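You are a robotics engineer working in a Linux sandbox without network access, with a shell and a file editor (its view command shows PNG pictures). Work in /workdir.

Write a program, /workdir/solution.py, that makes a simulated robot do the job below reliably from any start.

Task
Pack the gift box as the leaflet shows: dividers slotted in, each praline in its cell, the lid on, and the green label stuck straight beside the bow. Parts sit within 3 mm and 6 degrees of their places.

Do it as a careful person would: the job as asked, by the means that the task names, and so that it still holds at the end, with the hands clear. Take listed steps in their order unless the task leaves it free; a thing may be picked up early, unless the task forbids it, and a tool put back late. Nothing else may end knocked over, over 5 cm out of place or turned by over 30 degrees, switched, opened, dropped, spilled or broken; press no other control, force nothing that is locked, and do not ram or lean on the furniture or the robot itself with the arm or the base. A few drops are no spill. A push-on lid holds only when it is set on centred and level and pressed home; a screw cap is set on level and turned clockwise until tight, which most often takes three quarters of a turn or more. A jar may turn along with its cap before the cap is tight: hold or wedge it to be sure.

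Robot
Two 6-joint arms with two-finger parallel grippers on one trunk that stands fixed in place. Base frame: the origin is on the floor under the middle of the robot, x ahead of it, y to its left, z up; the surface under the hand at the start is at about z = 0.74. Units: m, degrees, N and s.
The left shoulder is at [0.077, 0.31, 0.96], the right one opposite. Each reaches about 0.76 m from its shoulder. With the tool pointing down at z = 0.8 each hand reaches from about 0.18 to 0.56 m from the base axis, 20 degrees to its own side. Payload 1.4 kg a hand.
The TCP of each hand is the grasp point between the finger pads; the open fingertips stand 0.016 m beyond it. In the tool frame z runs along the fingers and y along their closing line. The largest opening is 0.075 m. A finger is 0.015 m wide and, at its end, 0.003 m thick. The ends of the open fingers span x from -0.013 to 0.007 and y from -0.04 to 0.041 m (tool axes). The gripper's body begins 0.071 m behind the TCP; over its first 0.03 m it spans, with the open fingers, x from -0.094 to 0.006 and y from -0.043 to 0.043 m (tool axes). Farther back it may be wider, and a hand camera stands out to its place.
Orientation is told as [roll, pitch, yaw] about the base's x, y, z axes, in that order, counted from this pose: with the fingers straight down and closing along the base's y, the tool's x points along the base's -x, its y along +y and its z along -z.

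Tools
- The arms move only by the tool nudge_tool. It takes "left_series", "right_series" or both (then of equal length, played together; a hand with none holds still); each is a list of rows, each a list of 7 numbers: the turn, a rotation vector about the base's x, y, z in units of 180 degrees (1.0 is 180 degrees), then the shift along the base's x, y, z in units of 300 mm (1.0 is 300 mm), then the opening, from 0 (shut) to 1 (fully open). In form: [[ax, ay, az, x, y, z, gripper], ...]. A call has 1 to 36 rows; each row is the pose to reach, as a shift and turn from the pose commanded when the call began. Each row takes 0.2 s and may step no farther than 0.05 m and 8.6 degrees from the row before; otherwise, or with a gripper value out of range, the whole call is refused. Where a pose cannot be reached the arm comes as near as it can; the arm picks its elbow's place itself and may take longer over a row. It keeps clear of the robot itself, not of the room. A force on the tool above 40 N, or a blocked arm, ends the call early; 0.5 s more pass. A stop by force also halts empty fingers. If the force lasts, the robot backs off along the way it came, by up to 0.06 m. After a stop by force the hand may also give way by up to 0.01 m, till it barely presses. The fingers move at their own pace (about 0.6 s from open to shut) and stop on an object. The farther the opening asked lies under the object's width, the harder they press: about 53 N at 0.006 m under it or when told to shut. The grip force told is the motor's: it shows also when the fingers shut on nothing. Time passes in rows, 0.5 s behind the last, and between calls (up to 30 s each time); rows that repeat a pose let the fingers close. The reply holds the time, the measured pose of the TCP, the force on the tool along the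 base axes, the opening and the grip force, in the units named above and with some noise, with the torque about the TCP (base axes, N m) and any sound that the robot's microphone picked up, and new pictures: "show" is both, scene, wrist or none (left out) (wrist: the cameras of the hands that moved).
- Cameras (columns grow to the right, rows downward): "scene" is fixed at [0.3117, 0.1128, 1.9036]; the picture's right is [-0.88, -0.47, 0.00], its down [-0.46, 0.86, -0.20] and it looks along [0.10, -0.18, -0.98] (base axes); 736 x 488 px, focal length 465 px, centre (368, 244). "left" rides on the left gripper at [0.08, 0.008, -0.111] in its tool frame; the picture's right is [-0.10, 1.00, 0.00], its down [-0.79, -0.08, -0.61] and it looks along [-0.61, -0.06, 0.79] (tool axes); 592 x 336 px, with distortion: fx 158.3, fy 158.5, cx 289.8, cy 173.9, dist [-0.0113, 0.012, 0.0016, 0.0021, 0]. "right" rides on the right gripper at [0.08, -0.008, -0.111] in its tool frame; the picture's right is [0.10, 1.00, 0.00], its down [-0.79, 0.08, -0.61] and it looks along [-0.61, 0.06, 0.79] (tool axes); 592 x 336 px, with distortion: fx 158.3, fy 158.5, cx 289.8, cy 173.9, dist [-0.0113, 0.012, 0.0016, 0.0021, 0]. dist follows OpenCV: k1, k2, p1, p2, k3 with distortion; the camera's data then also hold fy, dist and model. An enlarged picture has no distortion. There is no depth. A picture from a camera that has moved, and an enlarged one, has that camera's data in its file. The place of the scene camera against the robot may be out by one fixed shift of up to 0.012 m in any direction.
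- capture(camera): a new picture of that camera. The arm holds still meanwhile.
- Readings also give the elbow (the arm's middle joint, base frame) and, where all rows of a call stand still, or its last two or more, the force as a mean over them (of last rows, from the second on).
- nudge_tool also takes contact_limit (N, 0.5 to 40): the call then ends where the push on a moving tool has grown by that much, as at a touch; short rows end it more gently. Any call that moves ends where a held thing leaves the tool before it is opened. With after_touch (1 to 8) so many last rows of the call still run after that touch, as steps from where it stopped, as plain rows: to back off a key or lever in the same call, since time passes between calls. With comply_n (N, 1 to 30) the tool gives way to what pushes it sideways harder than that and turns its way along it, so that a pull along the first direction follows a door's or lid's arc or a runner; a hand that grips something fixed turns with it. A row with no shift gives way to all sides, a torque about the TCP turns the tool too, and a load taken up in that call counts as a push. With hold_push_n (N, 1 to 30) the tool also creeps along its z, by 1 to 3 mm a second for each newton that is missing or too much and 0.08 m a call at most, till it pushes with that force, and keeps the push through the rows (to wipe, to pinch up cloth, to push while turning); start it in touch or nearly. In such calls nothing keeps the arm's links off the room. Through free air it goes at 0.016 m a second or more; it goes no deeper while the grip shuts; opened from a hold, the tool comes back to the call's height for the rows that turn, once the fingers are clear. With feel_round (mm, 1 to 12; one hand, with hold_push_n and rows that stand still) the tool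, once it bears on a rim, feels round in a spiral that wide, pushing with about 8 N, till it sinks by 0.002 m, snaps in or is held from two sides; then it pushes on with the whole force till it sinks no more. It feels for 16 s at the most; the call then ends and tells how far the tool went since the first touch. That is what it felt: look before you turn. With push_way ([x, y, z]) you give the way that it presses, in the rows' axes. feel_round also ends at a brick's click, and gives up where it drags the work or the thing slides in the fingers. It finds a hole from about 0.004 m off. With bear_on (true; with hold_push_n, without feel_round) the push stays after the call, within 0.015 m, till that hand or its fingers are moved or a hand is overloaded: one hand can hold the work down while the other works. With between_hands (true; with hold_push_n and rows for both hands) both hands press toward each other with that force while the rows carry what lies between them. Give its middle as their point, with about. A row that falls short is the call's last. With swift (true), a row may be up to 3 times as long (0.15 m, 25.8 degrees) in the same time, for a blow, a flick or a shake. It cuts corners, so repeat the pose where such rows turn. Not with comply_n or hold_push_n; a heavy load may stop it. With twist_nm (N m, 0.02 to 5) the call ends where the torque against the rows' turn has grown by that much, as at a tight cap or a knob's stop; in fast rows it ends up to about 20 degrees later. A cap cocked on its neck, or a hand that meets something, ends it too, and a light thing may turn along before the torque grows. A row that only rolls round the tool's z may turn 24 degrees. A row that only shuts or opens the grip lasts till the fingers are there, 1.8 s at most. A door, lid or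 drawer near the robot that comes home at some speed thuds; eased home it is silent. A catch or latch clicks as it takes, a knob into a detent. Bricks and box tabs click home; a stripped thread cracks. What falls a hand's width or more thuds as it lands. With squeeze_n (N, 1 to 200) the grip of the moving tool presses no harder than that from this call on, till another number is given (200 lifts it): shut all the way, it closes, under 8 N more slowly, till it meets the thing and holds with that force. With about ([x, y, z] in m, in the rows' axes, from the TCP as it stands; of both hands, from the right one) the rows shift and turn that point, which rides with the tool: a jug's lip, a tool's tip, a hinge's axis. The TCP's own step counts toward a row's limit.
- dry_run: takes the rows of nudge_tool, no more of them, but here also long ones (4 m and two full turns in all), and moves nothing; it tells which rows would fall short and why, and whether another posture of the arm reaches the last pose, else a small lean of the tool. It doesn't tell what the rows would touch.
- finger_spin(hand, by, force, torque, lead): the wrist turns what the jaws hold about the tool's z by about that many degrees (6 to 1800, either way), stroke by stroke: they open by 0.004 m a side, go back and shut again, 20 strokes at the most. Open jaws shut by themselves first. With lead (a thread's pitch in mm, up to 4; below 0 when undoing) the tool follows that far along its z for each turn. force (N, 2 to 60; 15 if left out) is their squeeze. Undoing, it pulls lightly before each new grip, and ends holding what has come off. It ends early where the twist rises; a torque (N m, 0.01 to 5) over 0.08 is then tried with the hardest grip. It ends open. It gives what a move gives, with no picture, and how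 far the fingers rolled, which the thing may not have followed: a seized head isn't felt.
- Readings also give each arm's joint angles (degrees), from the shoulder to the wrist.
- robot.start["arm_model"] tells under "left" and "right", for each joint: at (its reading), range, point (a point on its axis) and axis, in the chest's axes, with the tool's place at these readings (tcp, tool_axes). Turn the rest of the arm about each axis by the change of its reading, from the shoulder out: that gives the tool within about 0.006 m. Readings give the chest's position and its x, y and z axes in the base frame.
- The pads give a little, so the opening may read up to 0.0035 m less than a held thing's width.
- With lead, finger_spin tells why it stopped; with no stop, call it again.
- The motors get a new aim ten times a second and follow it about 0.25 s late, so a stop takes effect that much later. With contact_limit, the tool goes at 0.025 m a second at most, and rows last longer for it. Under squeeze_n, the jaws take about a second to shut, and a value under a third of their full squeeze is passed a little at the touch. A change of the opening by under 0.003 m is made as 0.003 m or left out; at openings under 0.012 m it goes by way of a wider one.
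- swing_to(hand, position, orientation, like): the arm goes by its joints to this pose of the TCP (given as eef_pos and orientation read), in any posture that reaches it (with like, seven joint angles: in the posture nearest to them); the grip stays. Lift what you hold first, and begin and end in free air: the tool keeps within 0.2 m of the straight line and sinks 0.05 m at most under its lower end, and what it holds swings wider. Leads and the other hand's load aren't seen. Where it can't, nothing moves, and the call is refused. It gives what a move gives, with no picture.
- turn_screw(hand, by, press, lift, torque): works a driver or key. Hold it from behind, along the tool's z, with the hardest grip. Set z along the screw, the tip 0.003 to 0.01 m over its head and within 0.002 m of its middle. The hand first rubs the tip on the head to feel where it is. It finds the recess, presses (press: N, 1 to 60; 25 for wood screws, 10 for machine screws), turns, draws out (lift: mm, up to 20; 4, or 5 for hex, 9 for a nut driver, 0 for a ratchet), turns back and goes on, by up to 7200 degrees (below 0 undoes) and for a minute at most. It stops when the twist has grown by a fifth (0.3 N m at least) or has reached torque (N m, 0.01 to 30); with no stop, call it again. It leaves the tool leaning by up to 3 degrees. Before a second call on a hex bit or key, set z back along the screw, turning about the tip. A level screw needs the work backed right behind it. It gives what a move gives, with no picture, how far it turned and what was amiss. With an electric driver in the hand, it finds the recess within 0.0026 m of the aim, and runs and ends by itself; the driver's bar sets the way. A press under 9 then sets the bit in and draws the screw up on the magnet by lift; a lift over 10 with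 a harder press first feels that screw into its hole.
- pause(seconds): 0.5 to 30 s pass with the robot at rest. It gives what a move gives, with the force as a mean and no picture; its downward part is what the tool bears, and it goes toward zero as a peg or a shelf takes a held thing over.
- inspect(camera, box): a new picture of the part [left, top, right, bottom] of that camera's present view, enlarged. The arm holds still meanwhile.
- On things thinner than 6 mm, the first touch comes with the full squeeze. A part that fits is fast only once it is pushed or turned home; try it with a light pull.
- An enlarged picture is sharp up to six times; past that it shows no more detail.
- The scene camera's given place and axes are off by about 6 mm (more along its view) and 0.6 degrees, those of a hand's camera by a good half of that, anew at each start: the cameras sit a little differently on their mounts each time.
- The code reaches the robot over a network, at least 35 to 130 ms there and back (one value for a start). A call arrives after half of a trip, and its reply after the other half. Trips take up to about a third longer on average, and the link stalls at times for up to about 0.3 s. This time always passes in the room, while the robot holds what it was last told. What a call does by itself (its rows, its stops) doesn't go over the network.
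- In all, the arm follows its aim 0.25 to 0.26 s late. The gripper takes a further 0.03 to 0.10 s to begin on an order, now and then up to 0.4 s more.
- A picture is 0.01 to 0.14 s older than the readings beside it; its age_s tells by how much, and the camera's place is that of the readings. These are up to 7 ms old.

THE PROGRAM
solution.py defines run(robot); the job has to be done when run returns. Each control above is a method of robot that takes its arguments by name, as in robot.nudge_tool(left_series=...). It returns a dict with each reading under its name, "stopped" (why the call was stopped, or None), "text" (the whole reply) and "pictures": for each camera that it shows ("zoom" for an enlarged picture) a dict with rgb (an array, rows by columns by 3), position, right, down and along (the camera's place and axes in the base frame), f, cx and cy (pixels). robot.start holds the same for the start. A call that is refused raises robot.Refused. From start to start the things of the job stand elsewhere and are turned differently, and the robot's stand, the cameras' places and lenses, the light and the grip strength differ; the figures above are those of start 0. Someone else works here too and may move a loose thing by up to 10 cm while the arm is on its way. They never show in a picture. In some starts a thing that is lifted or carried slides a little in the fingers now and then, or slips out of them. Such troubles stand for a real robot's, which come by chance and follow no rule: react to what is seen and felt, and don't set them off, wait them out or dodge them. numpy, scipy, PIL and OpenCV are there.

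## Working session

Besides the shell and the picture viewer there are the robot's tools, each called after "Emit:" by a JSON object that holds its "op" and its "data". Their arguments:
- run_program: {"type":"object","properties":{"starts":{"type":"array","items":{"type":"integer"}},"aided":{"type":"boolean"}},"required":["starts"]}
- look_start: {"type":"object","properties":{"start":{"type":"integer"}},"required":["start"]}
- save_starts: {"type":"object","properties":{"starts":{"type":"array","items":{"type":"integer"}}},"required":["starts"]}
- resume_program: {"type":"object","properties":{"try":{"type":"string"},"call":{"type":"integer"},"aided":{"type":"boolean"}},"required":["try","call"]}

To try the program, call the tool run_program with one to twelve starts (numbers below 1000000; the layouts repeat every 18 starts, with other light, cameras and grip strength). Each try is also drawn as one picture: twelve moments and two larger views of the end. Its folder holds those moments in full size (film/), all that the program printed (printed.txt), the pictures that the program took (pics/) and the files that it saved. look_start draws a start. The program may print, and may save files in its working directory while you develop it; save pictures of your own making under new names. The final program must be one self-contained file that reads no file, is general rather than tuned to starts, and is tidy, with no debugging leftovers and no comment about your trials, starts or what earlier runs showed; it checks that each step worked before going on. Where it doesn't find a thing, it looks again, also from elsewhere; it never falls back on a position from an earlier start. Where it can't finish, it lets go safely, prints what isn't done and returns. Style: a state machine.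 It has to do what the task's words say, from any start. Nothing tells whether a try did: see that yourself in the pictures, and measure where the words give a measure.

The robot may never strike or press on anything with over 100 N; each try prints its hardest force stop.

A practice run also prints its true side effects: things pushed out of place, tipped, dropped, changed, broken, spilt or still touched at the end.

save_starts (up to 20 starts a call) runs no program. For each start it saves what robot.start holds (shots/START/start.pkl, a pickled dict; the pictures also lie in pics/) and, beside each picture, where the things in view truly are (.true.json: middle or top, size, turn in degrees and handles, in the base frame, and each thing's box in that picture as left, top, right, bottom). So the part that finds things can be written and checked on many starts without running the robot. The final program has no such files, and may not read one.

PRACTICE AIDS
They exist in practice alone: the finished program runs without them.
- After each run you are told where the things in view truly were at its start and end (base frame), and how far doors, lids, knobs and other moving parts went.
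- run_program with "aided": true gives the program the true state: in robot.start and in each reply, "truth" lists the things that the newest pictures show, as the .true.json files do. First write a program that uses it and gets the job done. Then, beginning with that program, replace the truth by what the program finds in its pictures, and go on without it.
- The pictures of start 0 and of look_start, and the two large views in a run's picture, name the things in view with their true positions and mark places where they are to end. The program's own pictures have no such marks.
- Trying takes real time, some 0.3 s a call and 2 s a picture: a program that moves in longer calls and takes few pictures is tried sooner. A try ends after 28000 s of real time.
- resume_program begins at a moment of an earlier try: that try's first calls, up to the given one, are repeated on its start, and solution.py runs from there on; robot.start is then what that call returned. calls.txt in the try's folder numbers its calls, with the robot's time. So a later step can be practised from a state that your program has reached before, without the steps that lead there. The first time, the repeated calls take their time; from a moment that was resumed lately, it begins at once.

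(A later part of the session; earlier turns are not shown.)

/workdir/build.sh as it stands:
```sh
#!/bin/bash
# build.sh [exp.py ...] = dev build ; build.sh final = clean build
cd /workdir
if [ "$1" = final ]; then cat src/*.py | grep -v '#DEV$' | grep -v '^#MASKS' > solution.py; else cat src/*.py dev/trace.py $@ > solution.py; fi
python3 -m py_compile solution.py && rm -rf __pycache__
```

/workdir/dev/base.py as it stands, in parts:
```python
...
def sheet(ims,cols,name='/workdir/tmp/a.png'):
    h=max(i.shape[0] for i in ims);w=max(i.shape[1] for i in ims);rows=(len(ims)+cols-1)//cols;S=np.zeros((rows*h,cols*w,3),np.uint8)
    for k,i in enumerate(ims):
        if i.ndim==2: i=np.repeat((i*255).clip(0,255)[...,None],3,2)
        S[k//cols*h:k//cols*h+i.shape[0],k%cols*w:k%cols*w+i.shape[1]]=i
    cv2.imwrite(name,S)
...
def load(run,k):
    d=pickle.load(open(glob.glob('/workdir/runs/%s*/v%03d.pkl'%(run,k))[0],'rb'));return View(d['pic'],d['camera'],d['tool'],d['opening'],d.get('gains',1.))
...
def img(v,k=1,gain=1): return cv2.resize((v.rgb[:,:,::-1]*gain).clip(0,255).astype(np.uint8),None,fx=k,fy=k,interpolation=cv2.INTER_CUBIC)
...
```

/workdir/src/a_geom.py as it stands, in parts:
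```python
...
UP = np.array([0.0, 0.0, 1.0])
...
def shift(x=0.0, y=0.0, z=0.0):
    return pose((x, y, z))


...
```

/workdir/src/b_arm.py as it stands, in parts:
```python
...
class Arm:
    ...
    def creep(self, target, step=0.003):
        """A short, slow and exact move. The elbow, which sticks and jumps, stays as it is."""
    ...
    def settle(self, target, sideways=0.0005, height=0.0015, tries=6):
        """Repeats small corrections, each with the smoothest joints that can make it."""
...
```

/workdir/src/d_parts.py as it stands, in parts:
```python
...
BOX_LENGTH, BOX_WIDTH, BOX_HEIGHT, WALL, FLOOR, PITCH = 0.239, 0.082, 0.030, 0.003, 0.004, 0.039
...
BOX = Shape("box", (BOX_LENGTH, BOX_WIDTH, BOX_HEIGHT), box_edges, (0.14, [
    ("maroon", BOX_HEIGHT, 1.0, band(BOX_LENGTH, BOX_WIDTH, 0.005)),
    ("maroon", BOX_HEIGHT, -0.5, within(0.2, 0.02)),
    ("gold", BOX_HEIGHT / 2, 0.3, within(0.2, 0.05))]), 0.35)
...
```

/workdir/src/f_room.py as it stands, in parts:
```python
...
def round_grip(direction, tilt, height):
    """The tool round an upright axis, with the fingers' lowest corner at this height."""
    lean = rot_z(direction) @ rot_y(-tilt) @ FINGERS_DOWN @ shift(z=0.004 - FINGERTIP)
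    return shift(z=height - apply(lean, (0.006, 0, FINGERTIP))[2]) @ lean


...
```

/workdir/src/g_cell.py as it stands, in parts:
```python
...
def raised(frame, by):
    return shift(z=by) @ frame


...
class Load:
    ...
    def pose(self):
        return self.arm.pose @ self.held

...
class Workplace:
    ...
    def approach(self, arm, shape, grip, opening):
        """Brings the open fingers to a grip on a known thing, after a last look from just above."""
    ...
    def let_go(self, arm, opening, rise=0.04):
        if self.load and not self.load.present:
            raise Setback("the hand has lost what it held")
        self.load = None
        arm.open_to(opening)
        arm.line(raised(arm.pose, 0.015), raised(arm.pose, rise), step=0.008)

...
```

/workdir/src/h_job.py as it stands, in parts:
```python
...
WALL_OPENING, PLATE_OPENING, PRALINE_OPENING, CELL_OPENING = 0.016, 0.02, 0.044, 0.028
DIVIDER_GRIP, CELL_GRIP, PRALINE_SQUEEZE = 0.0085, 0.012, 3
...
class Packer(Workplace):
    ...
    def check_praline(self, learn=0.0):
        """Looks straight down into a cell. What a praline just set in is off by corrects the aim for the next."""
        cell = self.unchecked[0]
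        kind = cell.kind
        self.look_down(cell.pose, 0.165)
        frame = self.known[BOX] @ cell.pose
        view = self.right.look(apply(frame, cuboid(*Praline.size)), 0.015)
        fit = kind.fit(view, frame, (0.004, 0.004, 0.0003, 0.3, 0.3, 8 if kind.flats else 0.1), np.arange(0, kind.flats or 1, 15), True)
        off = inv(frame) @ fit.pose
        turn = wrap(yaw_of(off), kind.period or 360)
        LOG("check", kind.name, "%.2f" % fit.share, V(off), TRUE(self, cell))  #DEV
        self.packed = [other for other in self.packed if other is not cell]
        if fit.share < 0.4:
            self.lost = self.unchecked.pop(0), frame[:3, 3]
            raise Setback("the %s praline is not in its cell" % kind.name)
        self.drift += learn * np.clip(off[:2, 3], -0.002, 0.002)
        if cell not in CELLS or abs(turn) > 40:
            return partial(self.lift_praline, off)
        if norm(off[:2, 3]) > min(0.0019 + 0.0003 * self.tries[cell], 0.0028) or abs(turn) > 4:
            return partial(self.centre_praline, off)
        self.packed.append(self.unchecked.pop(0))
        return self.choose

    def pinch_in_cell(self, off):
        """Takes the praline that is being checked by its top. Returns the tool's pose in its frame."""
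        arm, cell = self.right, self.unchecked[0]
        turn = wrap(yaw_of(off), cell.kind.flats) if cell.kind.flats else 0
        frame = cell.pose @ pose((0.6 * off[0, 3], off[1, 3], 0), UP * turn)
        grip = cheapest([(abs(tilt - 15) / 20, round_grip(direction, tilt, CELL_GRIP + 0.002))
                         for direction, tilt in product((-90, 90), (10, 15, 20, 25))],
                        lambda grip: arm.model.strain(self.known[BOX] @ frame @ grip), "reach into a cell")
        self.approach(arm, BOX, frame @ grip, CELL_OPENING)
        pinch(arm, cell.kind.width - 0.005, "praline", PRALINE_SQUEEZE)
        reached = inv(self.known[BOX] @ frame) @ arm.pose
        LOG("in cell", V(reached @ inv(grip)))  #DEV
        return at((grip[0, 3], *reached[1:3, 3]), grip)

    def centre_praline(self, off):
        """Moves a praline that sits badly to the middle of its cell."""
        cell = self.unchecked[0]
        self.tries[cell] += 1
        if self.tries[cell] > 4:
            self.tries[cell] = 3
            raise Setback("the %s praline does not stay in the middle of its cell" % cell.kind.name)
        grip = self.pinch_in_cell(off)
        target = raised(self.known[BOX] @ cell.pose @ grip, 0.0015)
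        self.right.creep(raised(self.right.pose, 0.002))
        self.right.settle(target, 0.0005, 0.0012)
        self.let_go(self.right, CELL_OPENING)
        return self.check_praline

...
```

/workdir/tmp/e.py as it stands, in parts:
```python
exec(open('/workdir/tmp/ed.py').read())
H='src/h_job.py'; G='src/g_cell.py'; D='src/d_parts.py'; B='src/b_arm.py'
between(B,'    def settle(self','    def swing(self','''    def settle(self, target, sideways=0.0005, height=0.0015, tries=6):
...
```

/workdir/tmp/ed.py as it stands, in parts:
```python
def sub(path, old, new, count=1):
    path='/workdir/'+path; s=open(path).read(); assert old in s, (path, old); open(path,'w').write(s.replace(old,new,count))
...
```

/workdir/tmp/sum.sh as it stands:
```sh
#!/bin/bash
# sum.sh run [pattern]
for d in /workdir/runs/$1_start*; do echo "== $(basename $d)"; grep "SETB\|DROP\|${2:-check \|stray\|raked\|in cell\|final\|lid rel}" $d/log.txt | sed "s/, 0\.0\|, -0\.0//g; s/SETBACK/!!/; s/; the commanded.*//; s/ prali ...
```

```bash
cd /workdir && cat > tmp/e1.py <<'EOF'
exec(open('tmp/ed.py').read())
p='src/h_job.py'
sub(p,'''        frame = cell.pose @ pose((0.6 * off[0, 3], off[1, 3], 0), UP * turn)
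''','''        # The end walls are higher than the dividers and leave the fingers less room.
        end = np.trunc(cell.pose[0, 3] / (2 * PITCH))
        frame = cell.pose @ pose((np.clip(0.6 * off[0, 3], -0.0008, 0.0008) - 0.0007 * end, off[1, 3], 0), UP * turn)
''')
sub(p,'''round_grip(direction, tilt, CELL_GRIP + 0.002))''','''round_grip(direction, tilt, CELL_GRIP + 0.0015))''')
sub(p,'''        self.approach(arm, BOX, frame @ grip, CELL_OPENING)
''','''        self.approach(arm, BOX, frame @ grip, CELL_OPENING - 0.002 * abs(end))
''')
sub(p,'''        target = raised(self.known[BOX] @ cell.pose @ grip, 0.0015)
        self.right.creep(raised(self.right.pose, 0.002))
        self.right.settle(target, 0.0005, 0.0012)
        self.let_go(self.right, CELL_OPENING)
''','''        self.right.settle(self.known[BOX] @ shift(*-self.drift / 2, 0.0005) @ cell.pose @ grip, 0.0005, 0.0012)
        self.let_go(self.right, self.right.opening + 0.004)
''')
sub(p,'''min(0.0019 + 0.0003 * self.tries[cell], 0.0028)''','''min(0.0021 + 0.0002 * self.tries[cell], 0.0028)''')
EOF
python3 tmp/e1.py && ./build.sh && cat tmp/ed.py && rm -f dev/resume.txt; ls dev; grep -n "drift" src/*.py
```

```text
def sub(path, old, new, count=1):
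    path='/workdir/'+path; s=open(path).read(); assert old in s, (path, old); open(path,'w').write(s.replace(old,new,count))
def between(path, start, end, new):
    path='/workdir/'+path; s=open(path).read(); i=s.index(start); j=s.index(end,i) if end else len(s); open(path,'w').write(s[:i]+new+s[j:])
base.py
c1.py
c2.py
c3.py
c4.py
c5.py
c6.py
c7.py
col.py
drop.py
e1.py
e10.py
e11.py
e2.py
e3.py
e4.py
e5.py
e6.py
e7.py
e8.py
e9.py
exp_drop1.py
f1.py
f2.py
g1.py
kin.py
l1.py
m1.py
mk.sh
p1.py
p2.py
p3.py
pre.py
resume.old
sv.py
t1.py
t2.py
t3.py
t4.py
t5.py
trace.py
vis0.py
vis1.py
xlib.py
src/h_job.py:28:        self.drift = np.array([0, 0.0008])
src/h_job.py:471:        target = load.tool(self.known[BOX] @ shift(*-self.drift, 0.0035) @ load.goal)
src/h_job.py:497:        self.drift += learn * np.clip(off[:2, 3], -0.002, 0.002)
src/h_job.py:529:        self.right.settle(self.known[BOX] @ shift(*-self.drift / 2, 0.0005) @ cell.pose @ grip, 0.0005, 0.0012)
```

Emit:
{"op": "run_program", "data": {"starts": [76,56,41,47], "aided": true}}

```text
start 76: the program ran to its end; ended at 1727 s after 766 calls; force stops 0; side effects: none; picture: runs/032_start76/film.png
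truly, at the start (base frame, m): praline box middle [0.536, -0.131, 0.756], turned 92.0 degrees; long divider middle [0.512, -0.485, 0.752], turned -114.0 degrees; short divider middle [0.477, -0.36, 0.752], turned -24.0 degrees; short divider middle [0.457, -0.406, 0.752], turned -24.0 degrees; short divider middle [0.436, -0.451, 0.752], turned -24.0 degrees; short divider middle [0.416, -0.497, 0.752], turned -24.0 degrees; short divider middle [0.396, -0.543, 0.752], turned -24.0 degrees; dark dome praline middle [0.415, 0.138, 0.751], turned 0.0 degrees; dark dome praline middle [0.433, -0.02, 0.751], turned -58.0 degrees; white nut praline middle [0.789, 0.172, 0.749], turned -41.0 degrees; white nut praline middle [0.66, 0.181, 0.754], turned 38.0 degrees; square milk praline middle [0.418, 0.275, 0.75], turned 101.0 degrees; square milk praline middle [0.52, 0.194, 0.755], turned -121.0 degrees; pink fluted praline middle [0.595, 0.102, 0.756], turned -90.0 degrees; pink fluted praline middle [0.595, 0.045, 0.756], turned -90.0 degrees; green pistachio praline middle [0.715, 0.138, 0.75], turned -19.0 degrees
truly, at the end (base frame, m): praline box middle [0.353, -0.161, 0.756], turned -32.0 degrees; long divider middle [0.354, -0.161, 0.753], turned -32.0 degrees; short divider middle [0.42, -0.202, 0.753], turned 58.0 degrees; short divider middle [0.387, -0.182, 0.753], turned 58.0 degrees; short divider middle [0.354, -0.161, 0.753], turned 58.0 degrees; short divider middle [0.321, -0.14, 0.752], turned 58.0 degrees; short divider middle [0.287, -0.12, 0.752], turned 58.0 degrees; dark dome praline middle [0.427, -0.228, 0.756], turned -18.0 degrees; dark dome praline middle [0.281, -0.093, 0.755], turned -30.0 degrees; white nut praline middle [0.314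, -0.114, 0.753], turned -74.0 degrees; white nut praline middle [0.393, -0.209, 0.754], turned 4.0 degrees; square milk praline middle [0.36, -0.189, 0.755], turned -32.0 degrees; square milk praline middle [0.347, -0.135, 0.755], turned 148.0 degrees; pink fluted praline middle [0.327, -0.166, 0.755], turned -106.0 degrees; pink fluted praline middle [0.381, -0.154, 0.755], turned -108.0 degrees; green pistachio praline middle [0.414, -0.176, 0.755], turned -93.0 degrees
The gift box is packed.

start 56: the program ran to its end; ended at 1333 s after 553 calls; force stops 0; side effects: none; picture: runs/032_start56/film.png
truly, at the start (base frame, m): praline box middle [0.491, -0.157, 0.756], turned -99.0 degrees; long divider middle [0.539, -0.466, 0.752], turned -107.0 degrees; short divider middle [0.489, -0.346, 0.752], turned -17.0 degrees; short divider middle [0.474, -0.394, 0.752], turned -17.0 degrees; short divider middle [0.46, -0.441, 0.752], turned -17.0 degrees; short divider middle [0.445, -0.489, 0.752], turned -17.0 degrees; short divider middle [0.43, -0.537, 0.752], turned -17.0 degrees; dark dome praline middle [0.434, 0.109, 0.751], turned 94.0 degrees; dark dome praline middle [0.526, 0.072, 0.756], turned 143.0 degrees; white nut praline middle [0.721, 0.277, 0.749], turned 19.0 degrees; white nut praline middle [0.768, 0.198, 0.749], turned 100.0 degrees; square milk praline middle [0.635, 0.284, 0.75], turned 56.0 degrees; square milk praline middle [0.549, 0.162, 0.755], turned -99.0 degrees; pink fluted praline middle [0.577, 0.103, 0.756], turned -123.0 degrees; pink fluted praline middle [0.595, 0.044, 0.756], turned -90.0 degrees; green pistachio praline middle [0.652, 0.102, 0.755], turned -90.0 degrees
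truly, at the end (base frame, m): praline box middle [0.354, -0.157, 0.756], turned 149.0 degrees; long divider middle [0.354, -0.157, 0.753], turned 149.0 degrees; short divider middle [0.422, -0.197, 0.753], turned 59.0 degrees; short divider middle [0.387, -0.177, 0.753], turned 59.0 degrees; short divider middle [0.354, -0.157, 0.753], turned 59.0 degrees; short divider middle [0.32, -0.137, 0.752], turned 59.0 degrees; short divider middle [0.287, -0.117, 0.752], turned 59.0 degrees; dark dome praline middle [0.429, -0.224, 0.756], turned 77.0 degrees; dark dome praline middle [0.281, -0.091, 0.755], turned 126.0 degrees; white nut praline middle [0.395, -0.204, 0.754], turned 15.0 degrees; white nut praline middle [0.768, 0.198, 0.749], turned 100.0 degrees; square milk praline middle [0.549, 0.301, 0.75], turned 65.0 degrees; square milk praline middle [0.362, -0.185, 0.755], turned 150.0 degrees; pink fluted praline middle [0.327, -0.164, 0.755], turned -153.0 degrees; pink fluted praline middle [0.595, 0.044, 0.756], turned -90.0 degrees; green pistachio praline middle [0.293, -0.145, 0.755], turned -150.0 degrees
Giving up: the square milk praline is not where it was
Not done: pack a green pistachio praline, pack a pink fluted praline, pack a square milk praline, pack a white nut praline, put the lid on, stick the label on

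start 41: the program ran to its end; ended at 699 s after 324 calls; force stops 0; side effects: none; picture: runs/032_start41/film.png
truly, at the start (base frame, m): praline box middle [0.384, -0.087, 0.756], turned -54.0 degrees; long divider middle [0.59, -0.403, 0.752], turned -97.0 degrees; short divider middle [0.52, -0.293, 0.752], turned -7.0 degrees; short divider middle [0.514, -0.343, 0.752], turned -7.0 degrees; short divider middle [0.507, -0.392, 0.752], turned -7.0 degrees; short divider middle [0.501, -0.442, 0.752], turned -7.0 degrees; short divider middle [0.495, -0.492, 0.752], turned -7.0 degrees; dark dome praline middle [0.441, 0.136, 0.755], turned -135.0 degrees; dark dome praline middle [0.448, 0.07, 0.756], turned 31.0 degrees; white nut praline middle [0.589, 0.252, 0.754], turned -92.0 degrees; white nut praline middle [0.696, 0.16, 0.749], turned -82.0 degrees; square milk praline middle [0.454, 0.277, 0.755], turned -34.0 degrees; square milk praline middle [0.473, 0.2, 0.755], turned -92.0 degrees; pink fluted praline middle [0.527, 0.14, 0.756], turned -92.0 degrees; pink fluted praline middle [0.533, 0.051, 0.754], turned -13.0 degrees; green pistachio praline middle [0.609, 0.177, 0.755], turned 99.0 degrees
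truly, at the end (base frame, m): praline box middle [0.34, -0.125, 0.756], turned -40.0 degrees; long divider middle [0.34, -0.125, 0.753], turned 140.0 degrees; short divider middle [0.4, -0.175, 0.753], turned 50.0 degrees; short divider middle [0.37, -0.15, 0.753], turned 50.0 degrees; short divider middle [0.34, -0.125, 0.753], turned 50.0 degrees; short divider middle [0.31, -0.099, 0.753], turned 50.0 degrees; short divider middle [0.281, -0.074, 0.752], turned 50.0 degrees; dark dome praline middle [0.441, 0.136, 0.755], turned -135.0 degrees; dark dome praline middle [0.448, 0.07, 0.756], turned 31.0 degrees; white nut praline middle [0.589, 0.252, 0.754], turned -92.0 degrees; white nut praline middle [0.696, 0.16, 0.749], turned -82.0 degrees; square milk praline middle [0.454, 0.277, 0.755], turned -34.0 degrees; square milk praline middle [0.473, 0.2, 0.755], turned -92.0 degrees; pink fluted praline middle [0.527, 0.14, 0.756], turned -92.0 degrees; pink fluted praline middle [0.533, 0.051, 0.754], turned -13.0 degrees; green pistachio praline middle [0.609, 0.177, 0.755], turned 99.0 degrees
Giving up: the dark dome praline keeps moving
Not done: pack a dark dome praline, pack a white nut praline, pack a square milk praline, pack a pink fluted praline, pack a green pistachio praline, pack a red dome praline, pack a red dome praline, pack a green pistachio praline, pack a pink fluted praline, pack a square milk praline, pack a white nut praline, pack a dark dome praline, put the lid on, stick the label on

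start 47: the program ran to its end; ended at 1601 s after 718 calls; force stops 0; side effects: none; picture: runs/032_start47/film.png
truly, at the start (base frame, m): praline box middle [0.399, -0.184, 0.756], turned -180.0 degrees; long divider middle [0.509, -0.476, 0.752], turned -80.0 degrees; short divider middle [0.411, -0.391, 0.752], turned 10.0 degrees; short divider middle [0.419, -0.44, 0.752], turned 10.0 degrees; short divider middle [0.427, -0.49, 0.752], turned 10.0 degrees; short divider middle [0.436, -0.539, 0.752], turned 10.0 degrees; short divider middle [0.444, -0.588, 0.752], turned 10.0 degrees; dark dome praline middle [0.396, 0.129, 0.751], turned -46.0 degrees; dark dome praline middle [0.41, -0.063, 0.751], turned 126.0 degrees; white nut praline middle [0.661, 0.192, 0.754], turned -108.0 degrees; white nut praline middle [0.644, 0.138, 0.754], turned -108.0 degrees; square milk praline middle [0.324, 0.164, 0.75], turned -145.0 degrees; square milk praline middle [0.383, 0.226, 0.75], turned -33.0 degrees; pink fluted praline middle [0.572, 0.101, 0.756], turned -108.0 degrees; pink fluted praline middle [0.555, 0.037, 0.756], turned -25.0 degrees; green pistachio praline middle [0.627, 0.083, 0.755], turned -108.0 degrees
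truly, at the end (base frame, m): praline box middle [0.352, -0.164, 0.756], turned 148.0 degrees; long divider middle [0.353, -0.164, 0.753], turned -32.0 degrees; short divider middle [0.42, -0.204, 0.753], turned 58.0 degrees; short divider middle [0.386, -0.184, 0.753], turned 58.0 degrees; short divider middle [0.353, -0.164, 0.753], turned 58.0 degrees; short divider middle [0.319, -0.143, 0.753], turned 58.0 degrees; short divider middle [0.286, -0.122, 0.752], turned 58.0 degrees; dark dome praline middle [0.424, -0.23, 0.756], turned -61.0 degrees; dark dome praline middle [0.28, -0.096, 0.755], turned 153.0 degrees; white nut praline middle [0.312, -0.117, 0.753], turned -141.0 degrees; white nut praline middle [0.392, -0.21, 0.754], turned -139.0 degrees; square milk praline middle [0.359, -0.19, 0.755], turned 148.0 degrees; square milk praline middle [0.347, -0.137, 0.755], turned -32.0 degrees; pink fluted praline middle [0.324, -0.169, 0.755], turned -124.0 degrees; pink fluted praline middle [0.38, -0.156, 0.756], turned -39.0 degrees; green pistachio praline middle [0.292, -0.15, 0.755], turned -153.0 degrees
The gift box is packed.
```

```bash
cd /workdir; tmp/sum.sh 032 "raked\|in cell\|final\|lid rel\|stray" | head -120
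```

```text
== 032_start41
[262] !! the white nut is not where it was
[267] !! there is no grip on the square milk
[281] !! the dark dome keeps moving
[295] !! the dark dome keeps moving
[309] !! the dark dome keeps moving
[323] !! the dark dome keeps moving
== 032_start47
[585] !! there is no grip on the green pistachio
[596] raked [-6.7, -14.6, -0.2, 2.5, -1.1, 2.9] [-1.7, -0.3, 2.9]
[646] lid rel [-1.6, -2.6, 0.8, -0.2, 0.1] [0.0, -1.8, 8.2]
[715] final 0.99 [-0.1, -0.2, -0.2, -0.2]
== 032_start56
[395] !! there is no grip on the white nut
[401] raked [2.2, 5.5, 1.6, -1.8, 0.6, 0.5] [0.0, 0.1, -0.2]
[408] raked [2.3, 7.6, -0.1, -1.7, 0.6, -0.4] [-0.4, 1.0, 0.3]
[412] !! the white nut is not where it was
[417] !! there is no grip on the white nut
[423] raked [0.1, 9.6, 0.2, -1.8, 0.2, -0.6] [0.6, 0.3, 0.4]
[427] !! the white nut is not where it was
[522] !! the square milk is not where it was
[528] !! the square milk is not where it was
[534] !! the square milk is not where it was
[540] !! the square milk is not where it was
[546] !! the square milk is not where it was
[552] !! the square milk is not where it was
== 032_start76
[524] !! there is no grip on the green pistachio
[531] raked [4.3, 20.3, -0.7, -3.8, 0.8, 0.6] [0.3, 0.2, 0.7]
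[537] !! the green pistachio is not where it was
[581] in cell [0.3, 0.6, -1.1, 0.3, -0.2, 0.1]
[596] raked [-29.1, 9.3, 9.7, -1.5, -6.2, 1.4] [7.2, -4.3, -2.5]
[600] !! the white nut is not where it was
[612] raked [18.3, -6.0, -5.0, 0.8, 2.9, 0.7] [0.9, -1.9, -0.2]
[614] !! the white nut does not come nearer
[627] raked [16.2, -6.1, -4.1, 0.9, 2.8, 0.3] [0.8, -1.9, -1.0]
[633] raked [21.9, -8.6, -5.2, 1.1, 4.2, -0.4] [6.3, -3.1, -2.5]
[635] !! the white nut does not come nearer
[642] !! the white nut is not where it was
[695] lid rel [-2.3, -1.2, 1.0, -0.1, -0.1] [-3.3, -3.1, 10.5]
[763] final 0.99 [-2.1, 0.1, -0.2, -0.2, -0.2, 0.7]
```

```bash
cd /workdir && grep -h "check \(dark\|white\|square\|pink\|green\|red\)" runs/032_start*/log.txt | sed "s/, 0\.0\|, -0\.0//g" | cut -c1-120
```

```text
[275] check square milk 1.00 [-0.0, -0.6, 0.2] ('TRUE', [0.3, -0.6], 0, -1)
[307] check dark dome 0.73 [-0.4, -0.2] ('TRUE', [1.9, -0.5], 0, -29)
[336] check red dome 0.61 [-1.5, 0.1] 
[368] check pink fluted 0.98 [1.9] ('TRUE', [1.6, 0.4], 0, 28)
[398] check white nut 0.79 [0.1, -0.3, -0.1] ('TRUE', [-0.1, -0.3], 0, 13)
[428] check green pistachio 1.00 [-0.2, 1.2, -0.1, -1.6] ('TRUE', [0.2, 1.4], 0, -1)
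[464] check square milk 1.00 [-0.1, -0.6, 0.1, 0.2] ('TRUE', [0.3], 0, 0)
[492] check dark dome 1.00 [-0.1, 0.9, 0.1] ('TRUE', [0.7, 0.9], 0, 6)
[523] check red dome 0.54 [0.8, 0.6] 
[552] check pink fluted 1.00 [0.8, -1.3] ('TRUE', [0.3, -0.9], 0, -8)
[580] check white nut 0.95 [0.2, 0.4, -0.1] ('TRUE', [0.4, 1.4], 0, 11)
[627] check green pistachio 1.00 [-1.0, 1.4, 1.3] 
[265] check dark dome 0.61 [-0.2, -0.4] ('TRUE', [0.1, -0.4], 0, -12)
[296] check square milk 1.00 [-0.7, 0.2, 0.2, 0.4] ('TRUE', [-0.3, 0.1], 1, 0)
[329] check red dome 0.57 [-0.1, -0.7] 
[359] check pink fluted 1.00 [0.7, 0.3] ('TRUE', [1.0, 0.8], 1, -2)
[392] check green pistachio 1.00 [0.4, 1.1, -0.1, 0.2] ('TRUE', [0.1, 1.2], 1, 0)
[459] check white nut 0.92 [-0.5, -0.3, -0.1] ('TRUE', [-0.8, -0.1], 1, -14)
[488] check dark dome 0.86 [-0.8, 0.2, 0.1] ('TRUE', [-1.1, -0.3], 0, -24)
[517] check red dome 0.50 [0.7, 0.5] 
[262] check square milk 0.81 [-0.7, 0.3, 179.9] ('TRUE', [-0.1, 0.6], 0, 0)
[291] check dark dome 0.64 [0.3, -1.8] ('TRUE', [0.2, -2.2], 1, 14)
[318] check red dome 0.68 [0.1, -0.2] 
[348] check pink fluted 0.99 [-0.2, -1.2] ('TRUE', [-0.0, -0.9], 1, -14)
[378] check white nut 0.87 [-0.2, -0.1] ('TRUE', [0.4, 0.3], 1, -24)
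[405] check green pistachio 1.00 [0.6, 1.0, -0.1] 
[431] check dark dome 1.00 [0.7, 0.2, 0.1] ('TRUE', [0.6, 0.1], 1, 2)
[462] check square milk 1.00 [-0.2, 1.2, 0.1] ('TRUE', [0.1, 1.0], 0, 0)
[492] check red dome 0.75 [0.0, 0.1] 
[521] check pink fluted 1.00 [-0.6, -1.3] ('TRUE', [-0.7, -0.7], 0, -16)
[572] check green pistachio 1.00 [1.0, 3.7, 58.9] ('TRUE', [1.5, 4.1], 0, -1)
[587] check green pistachio 1.00 [-1.1, 0.2, -0.1, -1.0] ('TRUE', [-0.7, 0.4], 0, -1)
[675] check white nut 0.66 [-0.3, 0.3, -0.1] ('TRUE', [0.4], 0, 18)
```

```bash
cd /workdir && grep -v "settle" runs/032_start41/log.txt | awk -F'[][]' '$2>=236 && $2<=296' | sed "s/, 0\.0\|, -0\.0//g" | cut -c1-260; grep calibrated runs/032_start*/log.txt | cut -c1-200; cat dev/base.py
```

```text
[243] height [0.5, -0.5, 2.8, 0.2, 0.1] [0.6, 0.6, -1.1]
[244] height [0.7, 0.2, -0.1, 0.1, -0.2] [-0.2, 0.3, 3.3]
[246] STATE choose 551.9 572
[246] STATE survey_far 551.9 572
[249] recognise label 0.88 0.98 [478.3, 404.0, 816.7, 0.8, 2.0, -8.9]
[257] [('p', [530.2, 152.1]), ('g', [612.8, 186.5]), ('p', [532.7, 62.4]), ('s', [479.4, 215.8]), ('r', [527.5, 262.8]), ('r', [524.0, 206.7]), ('s', [460.1, 294.1]), ('w', [586.4, 258.7]), ('d', [445.7, 146.5]), ('d', [447.8, 78.0]), ('w', [467.0, -246.0])]
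[257] STATE choose 587.1 613
[257] STATE take_praline 587.1 613
[260] praline white nut 0 0.17 [480.2, -251.1, 726.6, 0.2]
[262] SETBACK the white nut praline is not where it was
[262] STATE recover 600.3 625
[264] STATE choose 604.9 627
[264] STATE take_praline 604.9 627
[267] praline square milk 1 0.60 [460.3, 287.1, 724.5, 0.2, -0.1, -7.0]
[267] SETBACK there is no grip on the square milk praline
[267] STATE recover 611.8 634
[269] STATE choose 617.5 637
[269] STATE take_praline 617.5 637
[271] praline dark dome 1 0.81 [440.3, 142.1, 739.5, 0.2, -0.1]
[273] praline dark dome 1 0.77 [438.5, 141.4, 741.1, 0.4, -0.1]
[275] praline dark dome 1 0.80 [439.1, 140.0, 739.9, 0.2, -0.2]
[277] praline dark dome 1 0.78 [440.7, 139.7, 738.7, 0.1]
[279] praline dark dome 1 0.76 [438.2, 140.3, 740.6, 0.3, -0.2]
[281] praline dark dome 1 0.84 [438.9, 140.4, 740.4, 0.3, -0.1]
[281] SETBACK the dark dome praline keeps moving
[281] STATE recover 633.4 654
[283] STATE choose 637.5 656
[283] STATE take_praline 637.5 656
[285] praline dark dome 1 0.77 [438.6, 140.7, 740.5, 0.1, -0.1]
[287] praline dark dome 1 0.79 [438.6, 140.5, 740.7, 0.3, -0.2]
[289] praline dark dome 1 0.77 [439.4, 140.8, 739.8, 0.2]
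[291] praline dark dome 1 0.73 [438.6, 140.9, 740.9, 0.1]
[293] praline dark dome 1 0.80 [438.8, 140.6, 740.2, 0.2, -0.1]
[295] praline dark dome 1 0.78 [439.1, 140.4, 740.0, 0.2, -0.1]
[295] SETBACK the dark dome praline keeps moving
[295] STATE recover 653.5 672
runs/032_start41/log.txt:[19] calibrated right [ 0.02  1.11  1.08  4.21 -1.11  1.21] [384.3, -74.8, 740.0, 0.0, 0.0, -54.7] 2.1
runs/032_start41/log.txt:[55] calibrated left [ 0.53  0.81  0.24 -1.    1.37 -3.36] [337.5, -119.4, 740.0, 0.0, 0.0, 140.2] 1.4
runs/032_start47/log.txt:[19] calibrated right [0.01 0.41 0.52 0.48 0.17 0.05] [399.0, -182.1, 740.0, 0.0, 0.0, 0.3] 0.9
runs/032_start47/log.txt:[57] calibrated left [0.25 0.59 1.01 1.51 1.28 0.73] [355.9, -164.2, 740.0, 0.0, 0.0, 149.9] 2.0
runs/032_start56/log.txt:[19] calibrated right [-0.03  0.39  0.56 -3.38 -0.31 -1.04] [492.4, -160.6, 740.0, 0.0, 0.0, 81.2] 1.6
runs/032_start56/log.txt:[57] calibrated left [ 0.02  1.08  0.62  0.87 -0.22  2.34] [356.0, -160.4, 740.0, 0.0, 0.0, 149.8] 2.6
runs/032_start76/log.txt:[19] calibrated right [-0.    0.58  0.39 -0.47  1.11 -0.66] [536.1, -131.6, 740.0, 0.0, 0.0, -87.6] 1.6
runs/032_start76/log.txt:[57] calibrated left [ 0.38  0.9   0.54 -1.26  2.36 -2.16] [355.1, -161.4, 740.0, 0.0, 0.0, 150.2] 1.4
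# loads the src modules into the caller's namespace: exec(open('/workdir/dev/base.py').read())
import glob,pickle,json,sys,time
for _f in sorted(glob.glob('/workdir/src/*.py')): exec(compile(open(_f).read(),_f,'exec'))
np.set_printoptions(precision=2,suppress=True,linewidth=200)
LAST={}
def TRACE(view,points,found,misses,seen): LAST.update(view=view,points=points,found=found,misses=misses,seen=seen)
def drawn(k=1,box=None):
    im=cv2.resize(LAST['view'].rgb[:,:,::-1].clip(0,255).astype(np.uint8),None,fx=k,fy=k,interpolation=cv2.INTER_CUBIC)
    for q,m in zip(LAST['found'],LAST['misses']): cv2.circle(im,tuple(int(round(c)) for c in (q+.5)*k-.5),1 if k>1 else 0,(0,255,0) if abs(m)<.9 else (255,0,255),-1)
    return im if box is None else im[box[1]*k:box[3]*k,box[0]*k:box[2]*k]
def read_pose(rd,h):
    r,p,y=rd[h+'_orientation']; return at(rd[h+'_eef_pos'],rot_z(y)@rot_y(p)@rot_x(r)@FINGERS_DOWN)
def sheet(ims,cols,name='/workdir/tmp/a.png'):
    h=max(i.shape[0] for i in ims);w=max(i.shape[1] for i in ims);rows=(len(ims)+cols-1)//cols;S=np.zeros((rows*h,cols*w,3),np.uint8)
    for k,i in enumerate(ims):
        if i.ndim==2: i=np.repeat((i*255).clip(0,255)[...,None],3,2)
        S[k//cols*h:k//cols*h+i.shape[0],k%cols*w:k%cols*w+i.shape[1]]=i
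    cv2.imwrite(name,S)
def NOTE_VIEW(v,p,g): pass
def LOG(*a): pass
def V(T): return np.round(as_vector(T)*([1e3]*3+[1]*3),1).tolist()
def load(run,k):
    d=pickle.load(open(glob.glob('/workdir/runs/%s*/v%03d.pkl'%(run,k))[0],'rb'));return View(d['pic'],d['camera'],d['tool'],d['opening'],d.get('gains',1.))
def ck(run,n):
    class R: calls=0
    fixed={k:v for k,v in globals().items() if isinstance(v,(Shape,Divider)) or isinstance(v,type)}
    fixed.update({'K%d'%i:v for i,v in enumerate(KINDS)});fixed.update({'C%d'%i:v for i,v in enumerate(CELLS)});fixed.update({'S%d'%i:v for i,v in enumerate(SHORT_DIVIDERS)});fixed['robot']=R()
    class U(pickle.Unpickler):
        def persistent_load(self,k): return fixed[k]
    return U(open(glob.glob('/workdir/runs/%s*/ck%03d.pkl'%(run,n))[0],'rb')).load()[0]
def img(v,k=1,gain=1): return cv2.resize((v.rgb[:,:,::-1]*gain).clip(0,255).astype(np.uint8),None,fx=k,fy=k,interpolation=cv2.INTER_CUBIC)
def wire(im,v,T,size,col=(255,255,0),k=1):
    c=cuboid(*size);p=((v.project(apply(T,c))+.5)*k-.5)*16
    for i in range(8):
        for b in (1,2,4):
            if not i&b: cv2.line(im,tuple(int(x) for x in p[i]),tuple(int(x) for x in p[i|b]),col,1,cv2.LINE_AA,4)
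    return im
```

```bash
cd /workdir && cat > tmp/v1.py <<'EOF'
exec(open('/workdir/dev/base.py').read())
ims=[]
for run,k in (('032_start41',267),('032_start41',260),('032_start56',520),('032_start56',526)):
    try:
        v=load(run,k); ims.append(img(v,1,1.3))
        f=sorted(glob.glob('/workdir/runs/%s/t%03d_*'%(run,k)))
        ims.append(cv2.imread(f[-1]))
    except Exception as e: print(run,k,e)
sheet(ims,2)
EOF
python3 tmp/v1.py; grep -v "settle" runs/032_start56/log.txt | awk -F'[][]' '$2>=393 && $2<=430 || $2>=517 && $2<=530' | sed "s/, 0\.0\|, -0\.0//g" | cut -c1-260; cat src/c_vision.py
```

```text
[395] praline white nut 1 0.72 [720.2, 272.1, 732.5, 0.4, 0.3]
[395] SETBACK there is no grip on the white nut praline
[395] STATE recover 930.3 945
[397] STATE choose 935.1 949
[397] STATE take_praline 935.1 949
[397] STATE rake_praline 935.1 950
[399] praline white nut 1 0.80 [718.1, 266.2, 731.1, 0.9, 0.3]
[399] take left raking_grip 0.20 [4.9, -1.1, 25.4, 103.1, 82.3, 41.9]
[401] raked [2.2, 5.5, 1.6, -1.8, 0.6, 0.5] [0.0, 0.1, -0.2]
[403] praline white nut 1 0.83 [667.3, 269.8, 732.2, 0.9, 0.4]
[403] STATE choose 952.7 972
[403] STATE take_praline 952.7 972
[403] STATE rake_praline 952.7 973
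[405] praline white nut 1 0.75 [665.3, 272.8, 733.6, 0.4, 0.9]
[405] take left raking_grip 0.45 [5.0, 0.7, 25.4, 104.3, 91.6, 58.9]
[408] raked [2.3, 7.6, -0.1, -1.7, 0.6, -0.4] [-0.4, 1.0, 0.3]
[410] praline white nut 0 0.19 [598.4, 276.6, 738.8, -0.1]
[412] SETBACK the white nut praline is not where it was
[412] STATE recover 976.5 1006
[415] STATE choose 982.0 1012
[415] STATE take_praline 982.0 1012
[417] praline white nut 1 0.80 [621.4, 281.5, 731.9, 0.2, 0.9]
[417] SETBACK there is no grip on the white nut praline
[417] STATE recover 985.3 1017
[419] STATE choose 990.0 1023
[419] STATE take_praline 990.0 1023
[419] STATE rake_praline 990.0 1024
[421] praline white nut 0 0.50 [615.5, 279.1, 736.1, -0.2, 0.1]
[421] take left raking_grip 0.67 [4.8, 1.6, 25.4, 97.3, 102.6, 63.4]
[423] raked [0.1, 9.6, 0.2, -1.8, 0.2, -0.6] [0.6, 0.3, 0.4]
[425] praline white nut 0 0.25 [546.3, 285.8, 742.3, 0.1, -0.1]
[427] SETBACK the white nut praline is not where it was
[427] STATE recover 1017.2 1060
[430] STATE choose 1023.1 1066
[430] STATE take_praline 1023.1 1066
[517] check red dome 0.50 [0.7, 0.5] 
[517] STATE choose 1213.8 1274
[517] STATE take_praline 1213.8 1274
[520] praline square milk 0 0.00 [548.5, 298.2, 738.8, -0.1, 0.7]
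[522] SETBACK the square milk praline is not where it was
[522] STATE recover 1235.3 1300
[524] STATE choose 1240.1 1306
[524] STATE take_praline 1240.1 1306
[526] praline square milk 0 0.15 [544.2, 297.2, 739.2, -0.1, 64.7]
[528] SETBACK the square milk praline is not where it was
[528] STATE recover 1253.8 1328
[530] STATE choose 1258.6 1332
[530] STATE take_praline 1258.6 1332


# ---------------------------------------------------------------------------- pictures

# Ranges of log(red / green), log(blue / green) and lightness against the picture's bright parts.
COLOURS = {
    "any": ((-9, 9), (-9, 9), (-1, 9)),
    "hand": ((-0.25, 0.25), (-0.5, 0.3), (-1, 0.55)),
    "reddish": ((0.33, 9), (-0.5, 0.4)),
    "maroon": ((0.33, 9), (-0.14, 0.4), (-1, 0.52)),
    "lining": ((0.74, 9), (-0.3, 0.4), (-1, 0.3)),
    "veiled": ((0.12, 9), (-0.12, 0.4), (-1, 0.62)),
    "gold": ((0.0, 0.5), (-9, -0.68)),
    "wood": ((0.2, 0.62), (-0.68, -0.24)),
    "label": ((-9, -0.38), (-9, -0.7)),
    "dark": ((0.07, 0.3), (-0.27, 0.0), (-1, 0.38)),
    "milk": ((0.2, 0.46), (-0.46, -0.19), (0.12, 0.62)),
    "brown": ((0.18, 0.7), (-0.6, -0.03)),
    "cream": ((-0.03, 0.11), (-0.3, -0.12), (0.55, 9)),
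    "pink": ((0.3, 0.75), (-0.04, 0.25), (0.36, 9)),
    "green": ((-0.42, -0.15), (-0.8, -0.35)),
    "red": ((1.05, 9), (-9, 9)),
}


class View:
    """An undistorted picture with its camera's pose and soft masks of the parts' colours."""

    def __init__(self, picture, camera=None, tool=None, opening=FULL_OPENING, gains=1.0):
        self.rgb = (picture["rgb"] * gains).astype(np.float32)
        self.size = np.array(self.rgb.shape[1::-1])
        self.focal = picture["f"]
        self.centre = np.array([picture["cx"], picture["cy"]]) - 0.5
        self.camera = stated_camera(picture) if camera is None else camera
        self.tool, self.opening = tool, opening
        NOTE_VIEW(self, picture, gains)  #DEV
        soft = cv2.GaussianBlur(self.rgb, (0, 0), 0.8) + 4
        self.u, self.v = np.log(soft[..., 0] / soft[..., 1]), np.log(soft[..., 2] / soft[..., 1])
        self.light = soft.mean(2) / np.percentile(soft[::4, ::4].mean(2), 90)
        self.masks = {}

    def pixels(self, seen):
        return seen[..., :2] / np.maximum(seen[..., 2:], 1e-3) * self.focal + self.centre

    def project(self, points):
        return self.pixels(apply(inv(self.camera), points))

    def holds(self, pixels, border=0):
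        return ((pixels >= border) & (pixels <= self.size - 1 - border)).all(-1)

    @staticmethod
    def sample(image, pixels):
        pixels = pixels.astype(np.float32)
        return cv2.remap(image, pixels[..., 0], pixels[..., 1], cv2.INTER_LINEAR)

    def mask(self, name):
        """A colour's soft mask; 'not a b' is whatever shows neither colour."""
        if name not in self.masks:
            first, *others = name.split()
            self.masks[name] = (np.prod([1 - self.mask(other) for other in others], axis=0)
                                if first == "not" else self.tinted(*COLOURS[first]))
        return self.masks[name]

    def tinted(self, u, v, light=(0, 9)):
        """How well each pixel lies within these ranges of redness, blueness and lightness."""
        mask = 1.0
        for image, (low, high), soft in ((self.u, u, 0.03), (self.v, v, 0.03), (self.light, light, 0.03)):
            mask = mask * ramp(image, low - soft, low + soft) * ramp(-image, -high - soft, -high + soft)
        return mask

    @cached_property
    def clear(self):
        """What the camera's own hand does not hide."""
        clear = np.ones(self.rgb.shape[:2], np.float32)
        for body in hand_bodies(self.opening) if self.tool is not None else ():
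            cv2.fillConvexPoly(clear, cv2.convexHull(self.project(apply(self.tool, body)).astype(np.int32)), 0)
        return cv2.erode(clear, np.ones((9, 9)))


def stated_camera(picture):
    left, _, right = np.linalg.svd(np.array([picture["right"], picture["down"], picture["along"]]).T)
    camera = pose(picture["position"])
    camera[:3, :3] = left @ right
    return camera


def edge(start, end, inward, step=0.002, trim=0.002):
    """Rows of (point, direction, way to the inside) along a straight edge of a model."""
    start, end = np.array(start, float), np.array(end, float)
    length, direction = norm(end - start), unit(end - start)
    along = np.linspace(trim, length - trim, max(1, int(length / step)))[:, None]
    return np.hstack([start + along * direction, np.tile([*direction, *inward], (len(along), 1))])


def outline(corners, eye, step=0.002):
    """The edges that bound a convex body as seen from the eye."""
    middle = corners.mean(0)
    forward = unit(middle - eye)
    across = np.linalg.svd(forward[None])[2][1:]
    flat = (corners - eye) @ across.T / ((corners - eye) @ forward)[:, None]
    ring = corners[cv2.convexHull(flat.astype(np.float32), returnPoints=False).ravel()]
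    return np.vstack([edge(a, b, middle - a, step, min(step, norm(b - a)) / 2)
                      for a, b in zip(ring, np.roll(ring, 1, axis=0))])


def find_steps(view, pixels, normals, inside, outside, reach):
    """Along each normal, the place where the inside colour gives way to the outside one."""
    offsets = np.arange(-reach - 4, reach + 4.01, 0.5)
    lines = pixels[:, None] + normals[:, None] * offsets[:, None]
    count, rows = len(offsets) - 16, np.arange(len(pixels))

    def moved(values, by):
        return values[:, 8 + by:8 + by + count]
    inner, outer, colours = (view.sample(image, lines) for image in (inside, outside, view.rgb))
    match = np.minimum(moved(inner, -6) + moved(inner, -4), moved(outer, 4) + moved(outer, 6)) / 2
    contrast = norm(moved(colours, 2) - moved(colours, -2), axis=2)
    score = (match > 0.5) * match * contrast / (contrast + 15) * (1 - 0.3 * np.abs(offsets[8:-8]) / reach)
    best = score.argmax(1)
    profile = colours[rows[:, None], best[:, None] + np.arange(3, 14)]
    change = profile[:, -1] - profile[:, 0]
    slope = np.maximum((np.diff(profile, axis=1) * change[:, None]).sum(2), 0) ** 2
    offset = offsets[best + 8] + slope @ (np.arange(10) / 2 - 2.25) / (slope.sum(1) + 1e-9)
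    found = pixels + normals * offset[:, None]
    return found, (score[rows, best] > 0) & view.holds(found, 4) & (norm(change, axis=1) > 8)


@dataclass
class Fit:
    pose: np.ndarray
    covariance: np.ndarray
    hits: int
    share: float


def as_vector(frame):
    return np.r_[frame[:3, 3], rotation_vector(frame)]


def track(view, model, guess, spread, reaches=(16, 8, 4, 2, 2), start=None, roughness=0.0):
    """Fits a model's edges to a picture, given a guess with this spread in its own axes.

    model(eye) lists (edge rows, inside colour, outside colour) as seen from the eye.
    The true edges may stray from the model's by the roughness.
    """
    prior = inv(view.camera) @ guess
    tolerance = max(0.9, roughness * view.focal / max(prior[2, 3], 0.05))
    seen, stiffness = prior if start is None else inv(view.camera) @ start, np.diag(1 / np.square(spread))
    for reach in reaches:
        matches, total = [], 0
        for rows, inside, outside in model(inv(seen)[:3, 3]):
            pixels, ahead, inward = (view.pixels(apply(seen, rows[:, :3] + 1e-4 * step))
                                     for step in (0, rows[:, 3:6], unit(rows[:, 6:9])))
            normals = unit(ahead - pixels)[:, ::-1] * [1, -1]
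            normals *= np.sign(((pixels - inward) * normals).sum(1))[:, None]
            found, good = find_steps(view, pixels, normals, view.mask(inside), view.mask(outside), max(reach, 1.5 * tolerance))
            shown = view.holds(pixels, 4) & (view.sample(view.clear, pixels[None])[0] > 0.5)
            matches.append(np.hstack([rows[:, :3], found, normals])[good & shown])
            total += shown.sum()
        points, found, normals = np.split(np.vstack(matches), [3, 5], axis=1)
        for turn in range(6):
            scale = max(tolerance - 0.5, 0.4 * reach / 2 ** turn, reach / 10)
            moved = apply(seen, points)
            misses = ((view.pixels(moved) - found) * normals).sum(1)
            by_shift = np.c_[normals, -(normals * moved[:, :2]).sum(1) / moved[:, 2]]
            by_shift = by_shift * (view.focal / moved[:, 2:]) @ seen[:3, :3]
            slopes = np.c_[by_shift, np.radians(np.cross(points, by_shift))]
            weights = 1 / (1 + (misses / scale) ** 2) ** 2 / (6 * scale ** 2)
            curvature = slopes.T @ (slopes * weights[:, None]) + stiffness
            step = np.linalg.solve(curvature, slopes.T @ (weights * misses) + stiffness @ as_vector(inv(prior) @ seen))
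            seen = seen @ pose(-step[:3], -step[3:])
    hits = int((np.abs(misses) < tolerance).sum())
    TRACE(view, points, found, misses, seen)  #DEV
    return Fit(view.camera @ seen, inv(curvature), hits, hits / max(total, 20))


def search(view, pattern, area, yaws, cell=0.003):
    """Where a flat pattern shows best on the table: (score, pose).

    The pattern lists (colour, height, weight, region(x, y)); area is (x0, x1, y0, y1).
    """
    radius, layers = pattern
    x, y = np.meshgrid(np.arange(area[0] - radius, area[1] + radius, cell),
                       np.arange(area[2] - radius, area[3] + radius, cell), indexing="ij")
    maps = []
    for colour, height, _, _ in layers:
        pixels = view.project(np.stack([x, y, np.full_like(x, TABLE + height)], -1))
        maps.append(view.sample(view.mask(colour) * view.clear, pixels))
    steps = np.arange(-int(radius / cell), int(radius / cell) + 1) * cell
    u, v = np.meshgrid(steps, steps, indexing="ij")
    scores = []
    for yaw in np.radians(yaws):
        local = u * np.cos(yaw) + v * np.sin(yaw), v * np.cos(yaw) - u * np.sin(yaw)
        regions = [region(*local).astype(np.float32) for _, _, _, region in layers]
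        scores.append(sum(cv2.filter2D(image, -1, region * layer[2] / region.sum())
                          for image, region, layer in zip(maps, regions, layers)))
    scores = np.array(scores) * ((x >= area[0]) & (x <= area[1]) & (y >= area[2]) & (y <= area[3]))
    way, i, j = np.unravel_index(scores.argmax(), scores.shape)
    return float(scores.max()), pose((x[i, j], y[i, j], TABLE), UP * yaws[way])


def spots(view, rings, height, area, cell=0.003):
    """Round things at this height above the table: (score, position) of each one.

    rings lists (colour, radius, weight); they are circles that face the camera.
    """
    x, y = np.meshgrid(np.arange(area[0], area[1], cell), np.arange(area[2], area[3], cell), indexing="ij")
    seen = apply(inv(view.camera), np.stack([x, y, np.full_like(x, TABLE + height)], -1)).astype(np.float32)
    right = unit(np.cross(seen, [0, 1, 0]))
    down = unit(np.cross(seen, right))
    score = 0
    for colour, radius, weight in rings:
        mask = view.mask(colour) * view.clear
        for angle in np.radians(np.arange(0, 360, 40)):
            pixels = view.pixels(seen + radius * (np.cos(angle) * right + np.sin(angle) * down))
            score = score + view.sample(mask, pixels) * weight / 9
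    score = cv2.GaussianBlur(score, (0, 0), 0.5) * view.holds(view.pixels(seen), 8) * (seen[..., 2] > 0.05)
    found = []
    while score.max() > 0.55:
        k = np.unravel_index(score.argmax(), score.shape)
        near = np.hypot(x - x[k], y - y[k]) < 0.024
        peak = near * np.maximum(score - 0.8 * score[k], 0)
        found.append((float(score[k]), np.array([np.average(x, weights=peak), np.average(y, weights=peak), TABLE])))
        score[near] = 0
    return found


def within(length, width, x0=0.0, y0=0.0):
    return lambda x, y: (np.abs(x - x0) <= length / 2) & (np.abs(y - y0) <= width / 2)


def band(length, width, thickness):
    outer, inner = within(length, width), within(length - 2 * thickness, width - 2 * thickness)
    return lambda x, y: outer(x, y) & ~inner(x, y)


def around(point, radius):
    return point[0] - radius, point[0] + radius, point[1] - radius, point[1] + radius
```

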